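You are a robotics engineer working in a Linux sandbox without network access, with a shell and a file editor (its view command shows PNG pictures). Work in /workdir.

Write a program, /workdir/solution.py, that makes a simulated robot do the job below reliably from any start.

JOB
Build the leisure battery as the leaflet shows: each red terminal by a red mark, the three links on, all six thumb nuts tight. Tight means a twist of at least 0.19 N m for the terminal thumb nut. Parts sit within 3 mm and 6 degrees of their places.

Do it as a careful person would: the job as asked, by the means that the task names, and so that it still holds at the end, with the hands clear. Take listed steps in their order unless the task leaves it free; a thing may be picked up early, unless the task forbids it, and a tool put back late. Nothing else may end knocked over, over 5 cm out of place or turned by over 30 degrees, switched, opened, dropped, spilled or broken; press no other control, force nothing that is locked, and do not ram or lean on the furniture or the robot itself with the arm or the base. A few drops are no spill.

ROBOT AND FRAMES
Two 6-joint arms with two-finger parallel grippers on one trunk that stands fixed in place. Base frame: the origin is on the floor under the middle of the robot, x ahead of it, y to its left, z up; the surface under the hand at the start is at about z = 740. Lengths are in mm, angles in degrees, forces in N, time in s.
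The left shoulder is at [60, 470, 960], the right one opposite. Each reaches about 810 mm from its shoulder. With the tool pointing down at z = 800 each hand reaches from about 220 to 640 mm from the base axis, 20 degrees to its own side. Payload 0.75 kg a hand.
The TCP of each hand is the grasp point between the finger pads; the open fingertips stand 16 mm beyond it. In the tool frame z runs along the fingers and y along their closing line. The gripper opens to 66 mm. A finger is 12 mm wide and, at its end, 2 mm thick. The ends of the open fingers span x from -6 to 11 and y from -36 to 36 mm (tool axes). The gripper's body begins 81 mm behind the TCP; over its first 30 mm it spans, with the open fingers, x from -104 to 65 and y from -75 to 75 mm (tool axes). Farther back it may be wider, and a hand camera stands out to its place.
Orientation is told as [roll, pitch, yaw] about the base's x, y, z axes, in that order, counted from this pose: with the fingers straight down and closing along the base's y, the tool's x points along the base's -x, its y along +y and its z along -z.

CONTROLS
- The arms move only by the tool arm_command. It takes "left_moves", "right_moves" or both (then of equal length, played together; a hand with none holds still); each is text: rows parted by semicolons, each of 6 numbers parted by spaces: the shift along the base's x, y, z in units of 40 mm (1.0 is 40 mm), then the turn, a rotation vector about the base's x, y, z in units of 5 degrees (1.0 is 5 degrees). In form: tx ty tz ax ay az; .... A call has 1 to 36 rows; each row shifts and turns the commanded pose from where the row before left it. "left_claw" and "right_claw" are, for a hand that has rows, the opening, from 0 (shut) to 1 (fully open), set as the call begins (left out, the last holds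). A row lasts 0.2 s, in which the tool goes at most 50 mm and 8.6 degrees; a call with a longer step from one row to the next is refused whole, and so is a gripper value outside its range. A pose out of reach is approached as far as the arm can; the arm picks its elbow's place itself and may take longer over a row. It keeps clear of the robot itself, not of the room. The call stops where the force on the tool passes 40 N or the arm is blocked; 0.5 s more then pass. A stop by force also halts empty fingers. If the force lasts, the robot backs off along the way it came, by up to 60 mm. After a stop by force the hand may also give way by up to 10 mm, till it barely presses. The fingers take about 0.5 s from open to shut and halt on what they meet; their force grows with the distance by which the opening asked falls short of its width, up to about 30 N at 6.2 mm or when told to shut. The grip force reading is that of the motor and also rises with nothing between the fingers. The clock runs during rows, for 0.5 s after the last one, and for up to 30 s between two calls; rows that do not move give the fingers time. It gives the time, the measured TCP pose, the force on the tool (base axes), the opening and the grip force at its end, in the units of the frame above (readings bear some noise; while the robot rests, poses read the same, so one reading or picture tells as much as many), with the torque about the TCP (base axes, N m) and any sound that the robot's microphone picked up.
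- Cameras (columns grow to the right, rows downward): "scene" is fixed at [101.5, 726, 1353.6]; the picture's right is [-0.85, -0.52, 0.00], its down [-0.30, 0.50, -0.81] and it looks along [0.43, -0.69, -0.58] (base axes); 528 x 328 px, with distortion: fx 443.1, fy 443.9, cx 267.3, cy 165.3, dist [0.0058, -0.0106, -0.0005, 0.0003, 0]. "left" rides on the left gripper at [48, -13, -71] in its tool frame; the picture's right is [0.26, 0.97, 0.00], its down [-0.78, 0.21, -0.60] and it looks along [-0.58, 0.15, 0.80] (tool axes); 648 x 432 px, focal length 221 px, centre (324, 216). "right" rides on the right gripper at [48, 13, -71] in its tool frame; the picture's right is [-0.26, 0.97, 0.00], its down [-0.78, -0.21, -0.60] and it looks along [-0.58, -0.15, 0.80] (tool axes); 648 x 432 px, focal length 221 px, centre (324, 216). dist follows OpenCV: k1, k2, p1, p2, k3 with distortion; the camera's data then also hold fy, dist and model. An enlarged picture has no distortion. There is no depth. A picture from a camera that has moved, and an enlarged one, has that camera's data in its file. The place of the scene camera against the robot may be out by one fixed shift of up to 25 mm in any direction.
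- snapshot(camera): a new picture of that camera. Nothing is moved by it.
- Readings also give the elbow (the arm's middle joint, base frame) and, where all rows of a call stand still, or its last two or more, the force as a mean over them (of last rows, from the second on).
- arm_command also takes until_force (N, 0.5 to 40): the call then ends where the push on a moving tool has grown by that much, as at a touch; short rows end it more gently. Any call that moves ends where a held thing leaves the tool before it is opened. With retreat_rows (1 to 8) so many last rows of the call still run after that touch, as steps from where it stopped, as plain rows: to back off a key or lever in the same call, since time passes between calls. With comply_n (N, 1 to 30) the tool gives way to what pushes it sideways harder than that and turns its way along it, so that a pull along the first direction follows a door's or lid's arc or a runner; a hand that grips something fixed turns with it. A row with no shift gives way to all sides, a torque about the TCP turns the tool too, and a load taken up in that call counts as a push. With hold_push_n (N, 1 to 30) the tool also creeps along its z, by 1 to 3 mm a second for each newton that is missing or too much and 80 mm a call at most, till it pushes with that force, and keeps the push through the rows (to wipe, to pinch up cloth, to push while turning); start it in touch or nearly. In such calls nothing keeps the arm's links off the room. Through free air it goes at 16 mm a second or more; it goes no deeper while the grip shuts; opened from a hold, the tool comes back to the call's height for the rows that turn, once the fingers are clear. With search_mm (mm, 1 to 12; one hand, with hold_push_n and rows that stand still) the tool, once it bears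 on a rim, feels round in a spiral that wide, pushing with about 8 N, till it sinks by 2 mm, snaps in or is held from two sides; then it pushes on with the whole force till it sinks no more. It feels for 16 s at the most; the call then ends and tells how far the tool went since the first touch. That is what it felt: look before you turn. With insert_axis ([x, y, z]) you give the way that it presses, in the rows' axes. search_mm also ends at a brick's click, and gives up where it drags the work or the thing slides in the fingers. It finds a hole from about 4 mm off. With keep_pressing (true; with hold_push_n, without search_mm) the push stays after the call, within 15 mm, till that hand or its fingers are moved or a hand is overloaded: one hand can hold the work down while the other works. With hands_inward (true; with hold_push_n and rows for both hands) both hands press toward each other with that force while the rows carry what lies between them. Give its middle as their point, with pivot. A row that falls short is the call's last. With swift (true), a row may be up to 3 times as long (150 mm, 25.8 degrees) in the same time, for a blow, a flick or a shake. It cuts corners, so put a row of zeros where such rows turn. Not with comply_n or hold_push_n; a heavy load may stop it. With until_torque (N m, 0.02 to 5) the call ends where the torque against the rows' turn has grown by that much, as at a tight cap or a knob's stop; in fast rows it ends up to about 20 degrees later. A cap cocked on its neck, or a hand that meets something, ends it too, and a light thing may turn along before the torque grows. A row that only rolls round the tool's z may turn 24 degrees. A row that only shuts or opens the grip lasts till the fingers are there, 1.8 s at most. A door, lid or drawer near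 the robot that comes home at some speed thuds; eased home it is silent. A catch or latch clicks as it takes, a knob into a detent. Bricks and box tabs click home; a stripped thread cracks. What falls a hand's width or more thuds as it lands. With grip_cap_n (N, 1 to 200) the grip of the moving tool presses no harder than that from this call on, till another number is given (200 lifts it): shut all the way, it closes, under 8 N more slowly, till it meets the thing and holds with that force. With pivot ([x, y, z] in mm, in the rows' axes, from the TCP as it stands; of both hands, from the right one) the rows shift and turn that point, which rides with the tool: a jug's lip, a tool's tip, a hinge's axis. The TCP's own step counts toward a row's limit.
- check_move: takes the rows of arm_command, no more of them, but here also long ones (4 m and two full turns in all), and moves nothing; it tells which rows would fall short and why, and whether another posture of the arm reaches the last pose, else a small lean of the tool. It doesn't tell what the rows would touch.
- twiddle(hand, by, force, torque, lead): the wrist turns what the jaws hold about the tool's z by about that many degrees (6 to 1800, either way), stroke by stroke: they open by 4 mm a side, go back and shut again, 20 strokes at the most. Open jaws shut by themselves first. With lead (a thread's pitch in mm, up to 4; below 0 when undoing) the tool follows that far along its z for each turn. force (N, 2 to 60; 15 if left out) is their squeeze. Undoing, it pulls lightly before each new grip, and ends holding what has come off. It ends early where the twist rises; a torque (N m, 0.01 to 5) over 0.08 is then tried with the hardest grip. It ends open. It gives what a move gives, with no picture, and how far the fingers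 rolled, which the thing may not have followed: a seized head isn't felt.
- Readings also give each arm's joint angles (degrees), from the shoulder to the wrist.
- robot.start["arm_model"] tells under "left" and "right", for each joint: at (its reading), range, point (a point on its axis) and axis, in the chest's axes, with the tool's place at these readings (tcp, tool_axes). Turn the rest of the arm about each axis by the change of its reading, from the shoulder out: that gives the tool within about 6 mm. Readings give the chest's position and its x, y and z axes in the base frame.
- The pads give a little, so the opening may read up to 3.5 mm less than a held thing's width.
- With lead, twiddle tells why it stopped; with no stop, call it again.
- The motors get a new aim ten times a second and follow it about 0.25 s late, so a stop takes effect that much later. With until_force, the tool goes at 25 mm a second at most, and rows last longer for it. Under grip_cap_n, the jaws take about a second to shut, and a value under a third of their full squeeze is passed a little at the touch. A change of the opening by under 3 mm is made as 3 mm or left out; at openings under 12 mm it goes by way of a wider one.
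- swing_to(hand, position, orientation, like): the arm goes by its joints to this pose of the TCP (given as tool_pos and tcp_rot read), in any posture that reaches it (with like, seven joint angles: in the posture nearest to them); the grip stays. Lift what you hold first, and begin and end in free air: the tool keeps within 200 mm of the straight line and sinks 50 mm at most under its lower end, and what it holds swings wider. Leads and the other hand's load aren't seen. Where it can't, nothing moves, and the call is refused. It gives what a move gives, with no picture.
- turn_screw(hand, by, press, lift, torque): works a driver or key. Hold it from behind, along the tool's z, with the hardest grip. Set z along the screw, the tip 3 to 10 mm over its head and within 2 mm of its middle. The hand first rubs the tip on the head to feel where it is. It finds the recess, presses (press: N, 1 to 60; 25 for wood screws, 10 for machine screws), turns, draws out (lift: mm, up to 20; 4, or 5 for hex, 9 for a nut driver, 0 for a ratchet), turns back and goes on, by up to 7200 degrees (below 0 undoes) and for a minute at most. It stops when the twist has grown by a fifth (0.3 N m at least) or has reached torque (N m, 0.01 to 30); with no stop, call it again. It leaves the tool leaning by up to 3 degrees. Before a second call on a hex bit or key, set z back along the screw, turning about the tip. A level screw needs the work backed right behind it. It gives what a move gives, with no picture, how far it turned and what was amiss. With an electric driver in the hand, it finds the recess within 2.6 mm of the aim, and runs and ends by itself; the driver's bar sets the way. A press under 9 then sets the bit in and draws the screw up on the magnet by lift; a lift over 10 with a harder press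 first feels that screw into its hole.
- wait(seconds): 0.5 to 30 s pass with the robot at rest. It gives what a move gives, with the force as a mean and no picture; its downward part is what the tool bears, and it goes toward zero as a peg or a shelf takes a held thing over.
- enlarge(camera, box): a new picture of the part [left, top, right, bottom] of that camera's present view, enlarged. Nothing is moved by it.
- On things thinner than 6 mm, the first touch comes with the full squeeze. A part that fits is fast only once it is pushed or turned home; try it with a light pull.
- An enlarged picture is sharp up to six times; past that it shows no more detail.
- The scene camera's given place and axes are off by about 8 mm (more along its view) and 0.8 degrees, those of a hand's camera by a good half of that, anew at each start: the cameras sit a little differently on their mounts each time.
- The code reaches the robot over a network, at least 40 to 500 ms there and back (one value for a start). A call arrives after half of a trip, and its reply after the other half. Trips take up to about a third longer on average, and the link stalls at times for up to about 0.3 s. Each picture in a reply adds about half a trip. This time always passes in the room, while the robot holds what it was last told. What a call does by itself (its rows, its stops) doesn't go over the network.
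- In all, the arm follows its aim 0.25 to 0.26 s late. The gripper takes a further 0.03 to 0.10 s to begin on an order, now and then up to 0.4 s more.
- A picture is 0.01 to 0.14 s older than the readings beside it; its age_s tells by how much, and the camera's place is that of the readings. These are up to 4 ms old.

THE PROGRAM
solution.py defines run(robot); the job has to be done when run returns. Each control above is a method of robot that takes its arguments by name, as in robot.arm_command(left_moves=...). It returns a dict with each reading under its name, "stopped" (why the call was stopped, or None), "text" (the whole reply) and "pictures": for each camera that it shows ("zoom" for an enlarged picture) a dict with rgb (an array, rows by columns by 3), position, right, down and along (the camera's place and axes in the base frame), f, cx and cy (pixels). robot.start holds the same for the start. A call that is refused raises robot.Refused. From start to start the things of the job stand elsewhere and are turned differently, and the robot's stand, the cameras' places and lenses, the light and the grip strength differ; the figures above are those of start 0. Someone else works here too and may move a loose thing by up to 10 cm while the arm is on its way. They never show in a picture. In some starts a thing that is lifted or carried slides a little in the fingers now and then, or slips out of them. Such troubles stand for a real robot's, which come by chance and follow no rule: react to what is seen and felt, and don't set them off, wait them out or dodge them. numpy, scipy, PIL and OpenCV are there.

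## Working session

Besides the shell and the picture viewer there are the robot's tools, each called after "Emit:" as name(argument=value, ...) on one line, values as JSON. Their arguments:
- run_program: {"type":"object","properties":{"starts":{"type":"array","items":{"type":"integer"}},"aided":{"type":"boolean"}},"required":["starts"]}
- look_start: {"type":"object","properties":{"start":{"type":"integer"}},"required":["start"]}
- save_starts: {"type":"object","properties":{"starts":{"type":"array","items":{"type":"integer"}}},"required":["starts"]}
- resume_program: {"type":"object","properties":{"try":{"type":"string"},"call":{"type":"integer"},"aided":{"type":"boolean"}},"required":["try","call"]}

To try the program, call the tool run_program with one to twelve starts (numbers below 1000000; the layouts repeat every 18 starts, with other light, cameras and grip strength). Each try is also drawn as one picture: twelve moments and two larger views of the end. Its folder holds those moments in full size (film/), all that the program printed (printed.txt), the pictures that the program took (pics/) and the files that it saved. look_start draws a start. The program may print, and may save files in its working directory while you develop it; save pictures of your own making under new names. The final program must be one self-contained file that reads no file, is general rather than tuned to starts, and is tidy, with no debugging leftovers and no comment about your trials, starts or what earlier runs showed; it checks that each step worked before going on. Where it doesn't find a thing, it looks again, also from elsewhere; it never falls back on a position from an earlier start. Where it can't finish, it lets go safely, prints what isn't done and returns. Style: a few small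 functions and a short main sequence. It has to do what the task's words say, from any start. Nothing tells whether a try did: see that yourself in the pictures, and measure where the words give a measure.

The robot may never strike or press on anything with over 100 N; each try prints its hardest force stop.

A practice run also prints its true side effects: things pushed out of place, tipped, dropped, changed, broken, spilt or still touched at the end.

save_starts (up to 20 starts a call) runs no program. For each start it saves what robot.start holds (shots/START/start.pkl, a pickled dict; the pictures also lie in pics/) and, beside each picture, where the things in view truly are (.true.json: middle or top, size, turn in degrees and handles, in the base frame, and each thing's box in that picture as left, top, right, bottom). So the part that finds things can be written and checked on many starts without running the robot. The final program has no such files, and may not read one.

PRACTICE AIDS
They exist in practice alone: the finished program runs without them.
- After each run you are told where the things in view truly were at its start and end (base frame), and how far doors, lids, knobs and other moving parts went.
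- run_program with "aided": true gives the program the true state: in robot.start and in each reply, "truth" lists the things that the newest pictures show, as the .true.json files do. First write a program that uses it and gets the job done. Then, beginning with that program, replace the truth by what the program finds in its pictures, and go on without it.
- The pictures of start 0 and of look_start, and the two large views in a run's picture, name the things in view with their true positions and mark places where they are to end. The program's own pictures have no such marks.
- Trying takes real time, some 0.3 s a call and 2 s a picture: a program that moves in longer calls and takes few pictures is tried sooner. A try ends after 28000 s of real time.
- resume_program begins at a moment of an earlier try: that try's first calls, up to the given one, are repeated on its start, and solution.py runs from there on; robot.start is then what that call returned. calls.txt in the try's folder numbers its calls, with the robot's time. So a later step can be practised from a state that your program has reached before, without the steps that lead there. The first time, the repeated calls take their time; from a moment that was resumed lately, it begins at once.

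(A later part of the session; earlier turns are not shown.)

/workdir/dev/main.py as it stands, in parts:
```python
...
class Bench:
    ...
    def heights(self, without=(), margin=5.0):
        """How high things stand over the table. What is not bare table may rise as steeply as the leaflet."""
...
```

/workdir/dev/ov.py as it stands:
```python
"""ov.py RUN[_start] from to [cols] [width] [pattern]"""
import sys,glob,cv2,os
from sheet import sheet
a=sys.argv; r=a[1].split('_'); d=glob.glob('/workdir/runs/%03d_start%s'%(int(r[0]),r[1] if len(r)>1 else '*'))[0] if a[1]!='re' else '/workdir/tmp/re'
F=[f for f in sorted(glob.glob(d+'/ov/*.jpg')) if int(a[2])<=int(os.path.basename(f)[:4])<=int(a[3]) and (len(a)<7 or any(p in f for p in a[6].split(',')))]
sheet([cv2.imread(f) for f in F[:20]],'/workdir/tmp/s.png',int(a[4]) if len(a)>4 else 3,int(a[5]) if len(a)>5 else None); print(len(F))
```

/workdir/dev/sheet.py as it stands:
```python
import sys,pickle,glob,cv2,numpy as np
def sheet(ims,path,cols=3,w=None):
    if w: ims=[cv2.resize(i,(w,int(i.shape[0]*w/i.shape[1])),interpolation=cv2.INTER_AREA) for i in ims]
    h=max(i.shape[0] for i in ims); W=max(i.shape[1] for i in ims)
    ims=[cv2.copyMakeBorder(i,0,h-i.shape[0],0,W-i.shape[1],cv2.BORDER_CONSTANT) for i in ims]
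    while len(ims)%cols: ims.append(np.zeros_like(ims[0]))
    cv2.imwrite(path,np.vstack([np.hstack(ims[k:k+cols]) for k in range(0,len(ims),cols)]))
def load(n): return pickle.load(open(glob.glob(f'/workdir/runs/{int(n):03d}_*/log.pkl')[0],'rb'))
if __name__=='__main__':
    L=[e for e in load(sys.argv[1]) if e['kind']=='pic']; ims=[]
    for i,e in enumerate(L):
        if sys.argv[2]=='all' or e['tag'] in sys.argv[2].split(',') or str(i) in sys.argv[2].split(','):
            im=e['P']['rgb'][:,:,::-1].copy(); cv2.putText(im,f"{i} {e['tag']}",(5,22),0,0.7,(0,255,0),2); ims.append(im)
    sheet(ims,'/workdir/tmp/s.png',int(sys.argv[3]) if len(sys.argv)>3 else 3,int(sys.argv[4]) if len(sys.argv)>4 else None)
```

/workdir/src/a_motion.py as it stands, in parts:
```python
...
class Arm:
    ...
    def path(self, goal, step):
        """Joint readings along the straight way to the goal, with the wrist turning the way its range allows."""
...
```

Emit:
run_program(starts=[5], aided=true)

```text
start 5: the program ran to its end; ended at 200 s after 101 calls; force stops 0; side effects: leisure cell is still touched; picture: runs/012_start5/film.png
truly, at the start (base frame, mm): cell case middle [500.0, 233.0, 764.0], turned -78.0 degrees; minus end cell middle [430.0, 565.0, 791.0], turned -95.0 degrees; link cell middle [342.0, 462.0, 789.0], turned -118.0 degrees; link cell middle [341.0, 284.0, 789.0], turned -36.0 degrees; plus end cell middle [603.0, 540.0, 791.0], turned -11.0 degrees; copper cell link middle [349.0, 178.0, 746.0], turned -52.0 degrees; copper cell link middle [479.0, 47.0, 746.0], turned -95.0 degrees; copper cell link middle [545.0, 8.0, 746.0], turned -105.0 degrees; terminal thumb nut middle [267.0, -125.0, 751.0], turned -123.0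 degrees; terminal thumb nut middle [333.0, -85.0, 751.0], turned -7.0 degrees; terminal thumb nut middle [363.0, 5.0, 751.0], turned -109.0 degrees; terminal thumb nut middle [415.0, -13.0, 751.0], turned -55.0 degrees; terminal thumb nut middle [525.0, -141.0, 751.0], turned 28.0 degrees; terminal thumb nut middle [488.0, -23.0, 751.0], turned 12.0 degrees; large burner lid middle [380.0, -240.0, 747.0], turned -90.0 degrees; small burner crown middle [366.0, -327.0, 750.0], turned -130.0 degrees
truly, at the end (base frame, mm): cell case middle [500.0, 233.0, 764.0], turned -78.0 degrees; minus end cell middle [481.0, 318.0, 844.0], turned -77.0 degrees; link cell middle [342.0, 462.0, 789.0], turned -118.0 degrees; link cell middle [341.0, 284.0, 789.0], turned -36.0 degrees; plus end cell middle [603.0, 540.0, 791.0], turned -11.0 degrees; copper cell link middle [479.0, 47.0, 746.0], turned -95.0 degrees; copper cell link middle [545.0, 8.0, 746.0], turned -105.0 degrees; terminal thumb nut middle [267.0, -125.0, 751.0], turned -123.0 degrees; terminal thumb nut middle [333.0, -85.0, 751.0], turned -7.0 degrees; terminal thumb nut middle [363.0, 5.0, 751.0], turned -109.0 degrees; terminal thumb nut middle [415.0, -13.0, 751.0], turned -55.0 degrees; terminal thumb nut middle [525.0, -141.0, 751.0], turned 28.0 degrees; terminal thumb nut middle [488.0, -23.0, 751.0], turned 12.0 degrees; battery leaflet middle [726.0, 107.0, 873.0], turned -81.0 degrees; small burner crown middle [366.0, -327.0, 750.0], turned -130.0 degrees; large burner lid middle [380.0, -240.0, 747.0], turned -90.0 degrees
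False
False
101
```

```bash
cd /workdir; cat runs/012*/dbg.txt; python3 dev/ov.py 12 0 999
```

```text
66 case [496.4 236.5] -77.52
66 link [473.9  49. ] 85.28
66 nut [410.4 -11.4] -1.23
66 nut [482.6 -21.3] -19.03
66 link [541.1  10. ] 73.68
66 nut [327.6 -82.9] 3.06
66 link cell [336.7 464.5] -117.71
66 nut [ 520.4 -138.9] 9.05
66 nut [358.7   8. ] 1.36
66 link [345.7 177.5] 128.30
66 nut [ 263.5 -125.1] -16.41
66 link cell [337.6 284.1] -35.69
66 plus cell [597.1 541.2] -11.19
66 minus cell [424.4 564.8] -94.85
69 reach left [-1.8 -0.3 -1.1] [ 0.1 -0.2  0.1] [-0.   0.1 -0.3 -0.2  0.1  0.2]
71 reach left [ 1.  -0.1  0.1] [ 0.1 -0.1 -0.2] [ 0.1 -0.2  0.3 -0.1 -0.2 -0. ]
73 reach left [-0.4  2.6  0.6] [-0.3  0.1  0. ] [ 0.2  0.3 -0.3  0.4  0.1 -0. ]
74 reach left [-0.6 -2.1 -2. ] [ 0.2 -0.2  0.3] [-0.2 -0.3  0.1 -0.4  0.1  0.3]
75 reach left [0.9 0.5 2.7] [-0.1  0.2 -0.1] [ 0.   0.3  0.1  0.2 -0.3 -0.2]
76 reach left [-0.9  0.  -1.6] [0.1 0.1 0. ] [ 0.  -0.  -0.4 -0.1  0.5  0.1]
77 reach left [-0.5 -0.1  0.3] [ 0.  -0.4 -0.1] [ 0.  -0.1  0.2 -0.2 -0.4  0. ]
78 gap 15.50
79 reach left [ 2.6 -0.7  5.2] [ 0.3  0.9 -0.2] [ 0.   0.7  0.2  0.1  0.1 -0.2]
80 reach left [-1.  -0.4  0. ] [0.2 0.  0.3] [ 0.   0.2 -0.3 -0.3  0.2  0.5]
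83 reach left [-0.9  0.9  1.1] [-0.  -0.2 -0.7] [ 0.1  0.1  0.1  0.2 -0.3 -0.7]
84 hover 0.95 93 0.96 137 err [-4.6  4.4 49.7] [1.3 1.1 0.8] rel [-1.4  0.7 -2.8] [ 0.7  0.8 -0.1]
85 reach left [ 1.1 -0.4  1.6] [0.  0.2 0.2] [-0.1  0.1  0.2 -0.1 -0.1  0.2]
86 reach left [-1.7 -0.9 -2. ] [ 0.2 -0.   0.1] [ 0.1  0.  -0.5 -0.2  0.3  0.3]
87 reach left [-1.1  0.5  0.8] [-0.2 -0.3 -0.4] [-0.1  0.   0.1  0.3 -0.3 -0.6]
88 reach left [ 3.6 -1.2  1.6] [0.2 0.6 0.7] [-0.1  0.1  0.2 -0.5  0.1  0.9]
89 reach left [-4.8 -1.2 -4.4] [ 0.1 -0.6 -0.6] [ 0.1 -0.  -0.9  0.2  0.3 -0.6]
90 hover 0.90 94 0.93 138 err [ 0.3  5.3 50.5] [0.6 0.2 0.6] rel [-1.8  0.8 -2.8] [ 0.8  1.1 -0.1]
91 reach left [0.7 0.2 1.6] [-0.   0.1 -0.2] [ 0.   0.1  0.2 -0.1 -0.2 -0.1]
92 reach left [ 0.5  1.  -0.6] [-0.2  0.2  0.1] [ 0.   0.1 -0.2  0.1  0.5  0.1]
93 reach left [-0.4 -0.3  0.9] [ 0.1 -0.1  0. ] [ 0.   0.1  0.1 -0.1 -0.3  0.1]
94 hover 0.91 94 0.92 141 err [-0.4  0.5 45.3] [ 0.  0. -0.] rel [-1.7  0.8 -2.8] [ 0.8  1.  -0.1]
95 reach left [-0.4  0.1  0.8] [ 0.  -0.1  0.1] [ 0.  -0.   0.2  0.  -0.3  0.1]
96 hover 0.90 94 0.92 140 err [-0.9  0.6 45.5] [ 0.1  0.1 -0.1] rel [-1.7  0.9 -2.8] [ 0.8  1.  -0.1]
97 reach left [0.9 1.2 0.3] [-0.1  0.1 -0.3] [ 0.  -0.1  0.2  0.1  0.  -0.3]
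98 reach left [ 0.5  0.5 -0.7] [-0.   0.1 -0.1] [ 0.  -0.1 -0.  -0.   0.2 -0.1]
99 reach left [-1.  -0.9  1.8] [ 0.1 -0.1 -0. ] [-0.   0.3 -0.1 -0.  -0.3 -0. ]
100 reach left [1.  0.  0.8] [-0.2  0.3  0.5] [-0.   0.2 -0.2 -0.   0.3  0.4]
101 reach left [0.3 0.7 0.6] [-0.  -0.1 -0.1] [-0.  -0.1  0.3  0.1 -0.3 -0.1]
4
```

View /workdir/tmp/s.png

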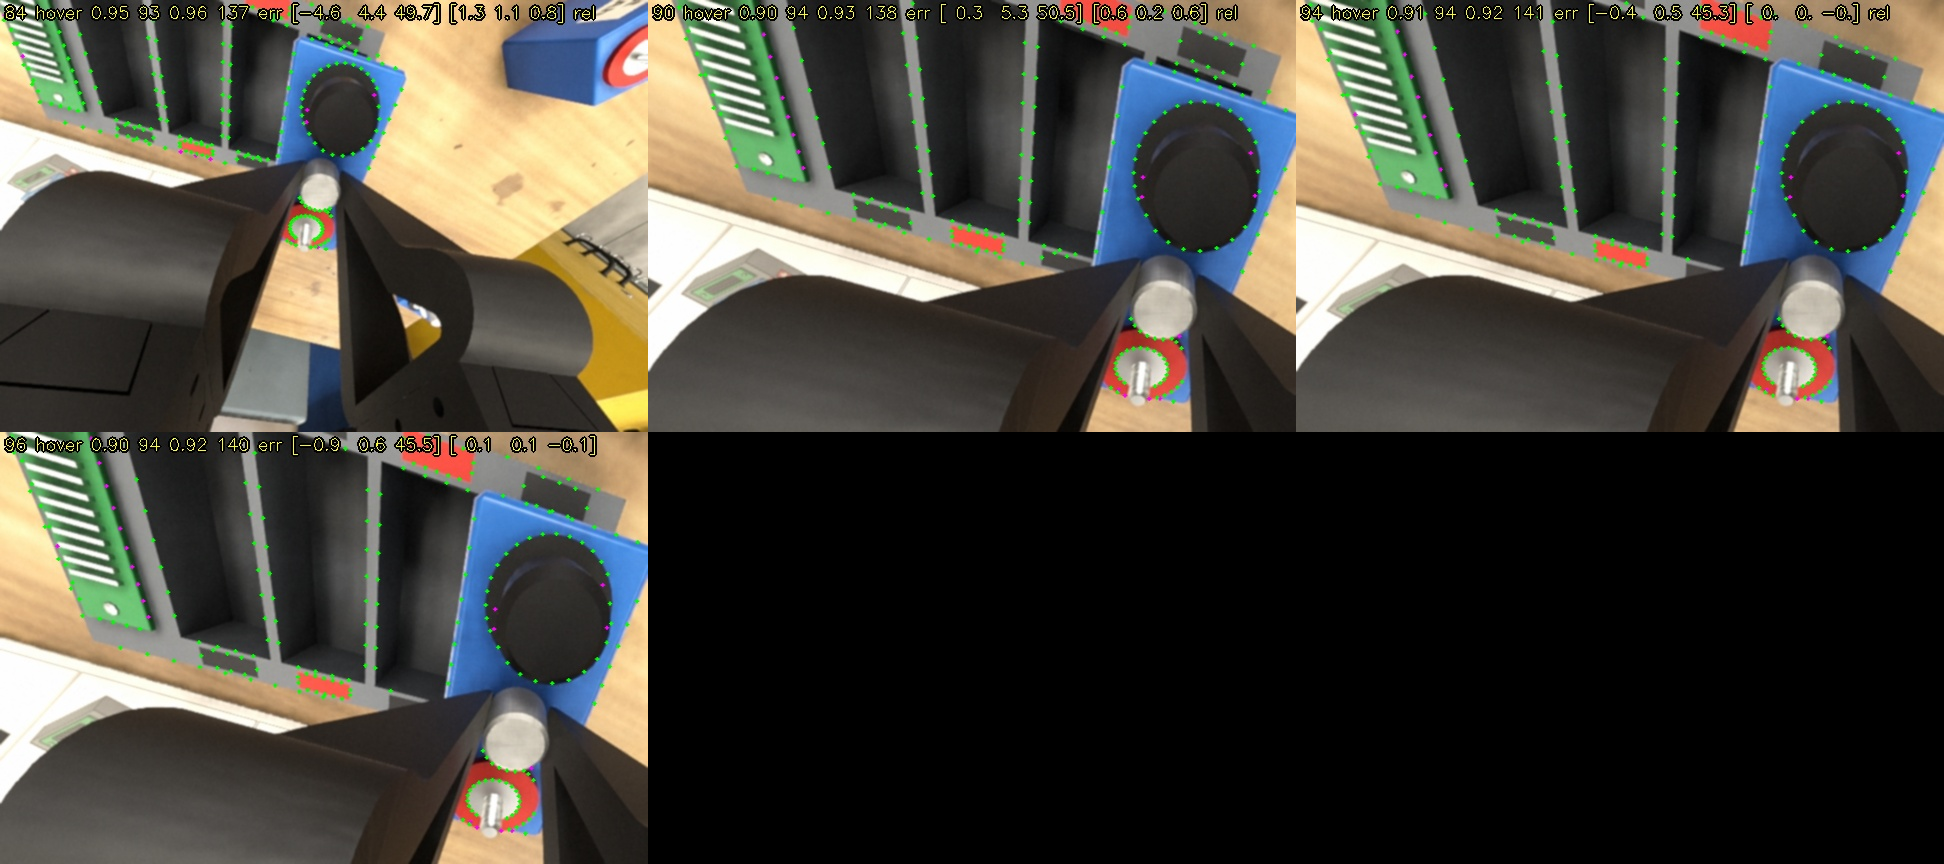

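```bash
cd /workdir; ls runs/012*/pics | tail -14; python3 - <<'E'
import sys; sys.path.insert(0,'/workdir/dev')
from sheet import *
d=glob.glob('/workdir/runs/012*')[0]
ims=[cv2.imread(f) for f in sorted(glob.glob(d+'/pics/07*.png'))]+[cv2.resize(cv2.imread(d+'/heights.png'),None,fx=.6,fy=.6)]
sheet(ims,'/workdir/tmp/a.png',3)
E
```

```text
080_zoom.json
080_zoom.png
086_zoom.json
086_zoom.png
088_zoom.json
088_zoom.png
102_left.json
102_left.png
109_zoom.json
109_zoom.png
113_zoom.json
113_zoom.png
115_zoom.json
115_zoom.png
```

View /workdir/tmp/a.png

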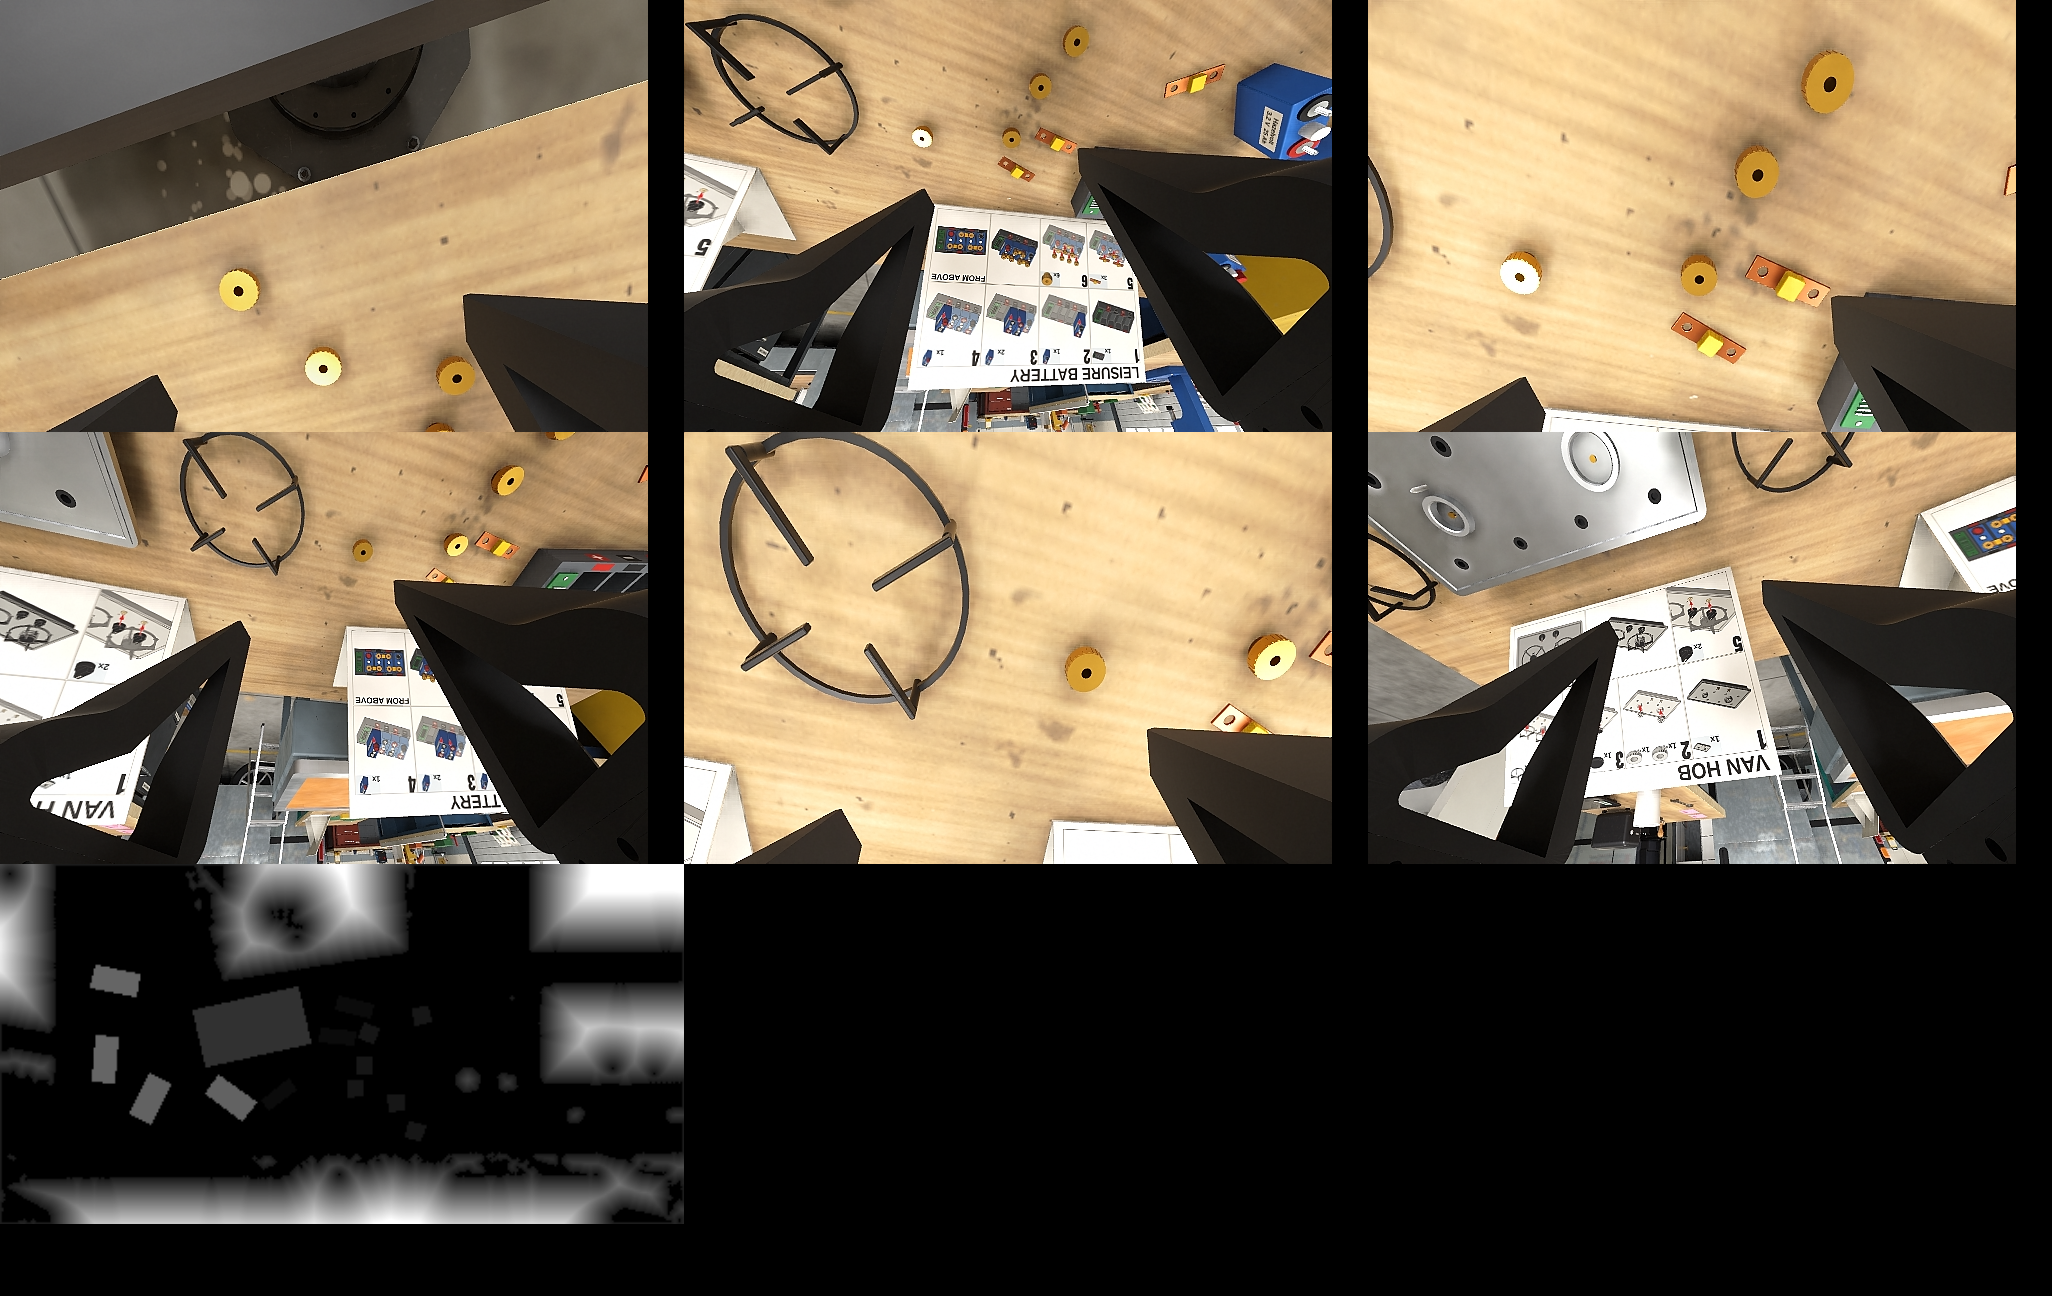

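```bash
cd /workdir; ls; ls runs | tail -5; wc -l src/*.py dev/*.py; cat src/a_motion.py
```

```text
dev
pics
runs
shots
solution.py
src
start0
tmp
011_start15
011_start3
011_start5
011_start7
012_start5
   181 src/a_motion.py
    96 src/b_shapes.py
   286 src/c_vision.py
   107 src/d_bench.py
    54 src/e_hands.py
    45 dev/data.py
    24 dev/dbg.py
   722 dev/final.py
    85 dev/fit0.py
    33 dev/fit1.py
    59 dev/fit2.py
    27 dev/lay.py
    55 dev/lib.py
   725 dev/main.py
     4 dev/mk.py
     6 dev/ov.py
    14 dev/sheet.py
    28 dev/tap.py
    49 dev/vis.py
  2600 total
"""Builds the leisure battery: four cells into the case, three links on, six thumb nuts tight."""
import cv2
import numpy as np
from scipy import ndimage, optimize
from scipy.spatial.transform import Rotation

TABLE = 740.0
UP = np.array([0.0, 0.0, 1.0])


class Trouble(Exception):
    """A step did not work out."""


# ---------------------------------------------------------------- geometry

def turn(vector):
    return Rotation.from_rotvec(np.asarray(vector, float), degrees=True).as_matrix()


def turn_of(rotation):
    return Rotation.from_matrix(rotation).as_rotvec(degrees=True)


def frame(position=(0, 0, 0), rotation=np.eye(3)):
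    pose = np.eye(4)
    pose[:3, :3], pose[:3, 3] = rotation, position
    return pose


def shift(x=0.0, y=0.0, z=0.0):
    return frame((x, y, z))


def spin(x=0.0, y=0.0, z=0.0):
    return frame(rotation=turn((x, y, z)))


def upright(x, y, yaw=0.0, z=TABLE):
    return shift(x, y, z) @ spin(z=yaw)


def apply(pose, points):
    return np.asarray(points, float) @ pose[:3, :3].T + pose[:3, 3]


def yaw_of(pose):
    return np.degrees(np.arctan2(pose[1, 0], pose[0, 0]))


def lean_of(pose):
    return np.degrees(np.arccos(np.clip(pose[2, 2], -1, 1)))


def apart(a, b):
    """Level distance between two poses."""
    return float(np.hypot(*(a[:2, 3] - b[:2, 3])))


inv = np.linalg.inv
DOWN = spin(y=180)


# ---------------------------------------------------------------- arms

UPPER_ARM, FOREARM, HAND = np.array([60.0, 0.0, 300.0]), 300.0, 199.7
FRICTION = np.array([0.18, 0.8, 0.38, 0.22, 0.3, 0.22])
STRETCH = 598.0


def sag(q):
    """How far each joint hangs below its aim under the arm's own weight."""
    fore, hand = np.cos(np.radians([q[1] + q[2], q[1] + q[2] + q[4]]))
    return np.array([0, 0.9 * np.sin(np.radians(q[1] + 11)) + 0.5 * fore, 0.3 * fore + 0.6 * hand, 0, 0, 0])


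class Arm:
    """One arm. Poses are true ones as far as known: bias holds how far the joints lie off their readings."""

    def __init__(self, robot, side):
        self.robot, self.side = robot, side
        self.sign = 1 if side == "left" else -1
        self.shoulder = np.array([60.0, 470.0 * self.sign, 960.0])
        along = np.array([-0.5772, 0.1525 * self.sign, 0.8023])
        right = np.array([0.2555 * self.sign, 0.9668, 0.0])
        self.told_mount = frame((47.5, -13 * self.sign, -70.8), np.c_[right, np.cross(along, right), along])
        self.mount = self.told_mount
        self.bias, self.slack = np.zeros(6), np.zeros(6)
        self.read(robot.start)
        self.aim = self.joints - sag(self.joints)

    def read(self, reply):
        rotation = Rotation.from_euler("xyz", reply[self.side + "_tcp_rot"], degrees=True).as_matrix()
        self.joints = self.solve(frame(reply[self.side + "_tool_pos"], rotation) @ DOWN)
        self.gap = reply[self.side + "_finger_gap"]
        self.reply = reply

    def forward(self, q):
        upper = turn((0, 0, q[0])) @ turn((0, q[1], 0))
        fore = upper @ turn((0, q[2], 0))
        hand = fore @ turn((q[3], 0, 0)) @ turn((0, q[4], 0)) @ turn((q[5], 0, 0))
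        position = self.shoulder + upper @ UPPER_ARM + fore[:, 0] * FOREARM + hand[:, 0] * HAND
        return frame(position, hand @ turn((0, 90, 0)))

    def wrist(self, pose):
        return pose[:3, 3] - pose[:3, 2] * HAND - self.shoulder

    def solve(self, pose, stretch=605.9):
        w, upper = self.wrist(pose), np.linalg.norm(UPPER_ARM)
        span = min(np.linalg.norm(w), stretch)
        rise = np.arctan2(w[2], np.hypot(w[0], w[1]))
        above = np.arccos((upper ** 2 + span ** 2 - FOREARM ** 2) / (2 * upper * span))
        below = np.arccos((FOREARM ** 2 + span ** 2 - upper ** 2) / (2 * FOREARM * span))
        waist, fore = np.degrees([np.arctan2(w[1], w[0]), below - rise])
        shoulder = np.degrees(np.arctan2(UPPER_ARM[2], UPPER_ARM[0]) - rise - above)
        m = (turn((0, 0, waist)) @ turn((0, fore, 0))).T @ pose[:3, :3] @ turn((0, -90, 0))
        hand = [np.arctan2(m[1, 0], -m[2, 0]), np.arccos(np.clip(m[0, 0], -1, 1)), np.arctan2(m[0, 1], m[0, 2])]
        return np.r_[waist, shoulder, fore - shoulder, np.degrees(hand)]

    @property
    def pose(self):
        return self.forward(self.joints + self.bias)

    def path(self, goal, step):
        """Joint readings along the straight way to the goal, with the wrist turning the way its range allows."""
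        first, last = self.joints, self.solve(goal, STRETCH) - self.bias
        a, b = self.forward(first)[:3, 3], self.forward(last)[:3, 3]
        change = last - first
        angle = np.hypot(change[0] - change[5], change[1] + change[2] + change[4]) + abs(change[3])
        count = int(np.ceil(max(np.linalg.norm(b - a) / step, angle / 6.5, 1)))
        shares = np.arange(1, count + 1) / count
        return [self.solve(frame(a + (b - a) * s, self.forward(first + change * s)[:3, :3]), 601) for s in shares]

    def move(self, goal, step=35.0, claw=None, rest=1, **options):
        """Goes straight to the goal, leading each joint by its sag and friction. Tells why it was stopped."""
        lag = self.aim - self.joints + sag(self.joints) - FRICTION * self.slack
        rows, before, told = [], self.joints, self.forward(self.aim)
        for joints in self.path(goal, step):
            self.slack = np.clip(self.slack + (joints - before) / 0.1, -1, 1)
            self.aim, before = joints + lag - sag(joints) + FRICTION * self.slack, joints
            pose = self.forward(self.aim)
            row = np.r_[(pose[:3, 3] - told[:3, 3]) / 40, turn_of(pose[:3, :3] @ told[:3, :3].T) / 5]
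            parts = int(np.ceil(max(np.linalg.norm(row[:3]) / 1.24, np.linalg.norm(row[3:]) / 1.7, 1e-9)))
            rows += [row / parts] * parts
            told = pose
        stopped = self.play(rows + [np.zeros(6)] * rest, claw, **options)
        if stopped:
            self.aim, self.slack = self.joints + lag - sag(self.joints), np.zeros(6)
        return stopped

    def play(self, rows, claw=None, **options):
        if claw is not None:
            options[self.side + "_claw"] = float(np.clip(claw / 66, 0, 1))
        for k in range(0, len(rows), 36):
            options[self.side + "_moves"] = ";".join(" ".join("%.5f" % v for v in row) for row in rows[k:k + 36])
            self.read(self.robot.arm_command(**options))
            if self.reply["stopped"]:
                return self.reply["stopped"]
        return None

    def reach(self, goal, within=1.0, point=(0, 0, 0), tries=5, **options):
        """Moves to the goal and corrects until the point (tool frame) lies within so many mm of its place."""
        for _ in range(tries):
            stopped = self.move(goal, **options)
            error = inv(goal) @ self.pose
            miss = (apply(error, point) - point) * (1, 1, 0.4)
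            DBG("reach", self.side, apply(error, point) - point, turn_of(error[:3, :3]), self.joints + self.bias - self.solve(goal))  #DBG
            if stopped or max(np.linalg.norm(miss), np.linalg.norm(turn_of(error[:3, :3])) * 0.8) < within:
                break
        return stopped

    def grasp(self, width, rows=3, **options):
        """Sets the fingers to that width in mm while the hand stands still."""
        self.play([np.zeros(6)] * rows, width, **options)

    def can_reach(self, pose, stretch=588.0):
        w = self.wrist(pose)
        if np.linalg.norm(w) > stretch or np.hypot(w[0], w[1]) < 170:
            return False
        q = self.solve(pose)
        return abs(q[5] - self.bias[5]) < 169 and abs(q[3]) < 100 and 12 < q[4] < 120
```

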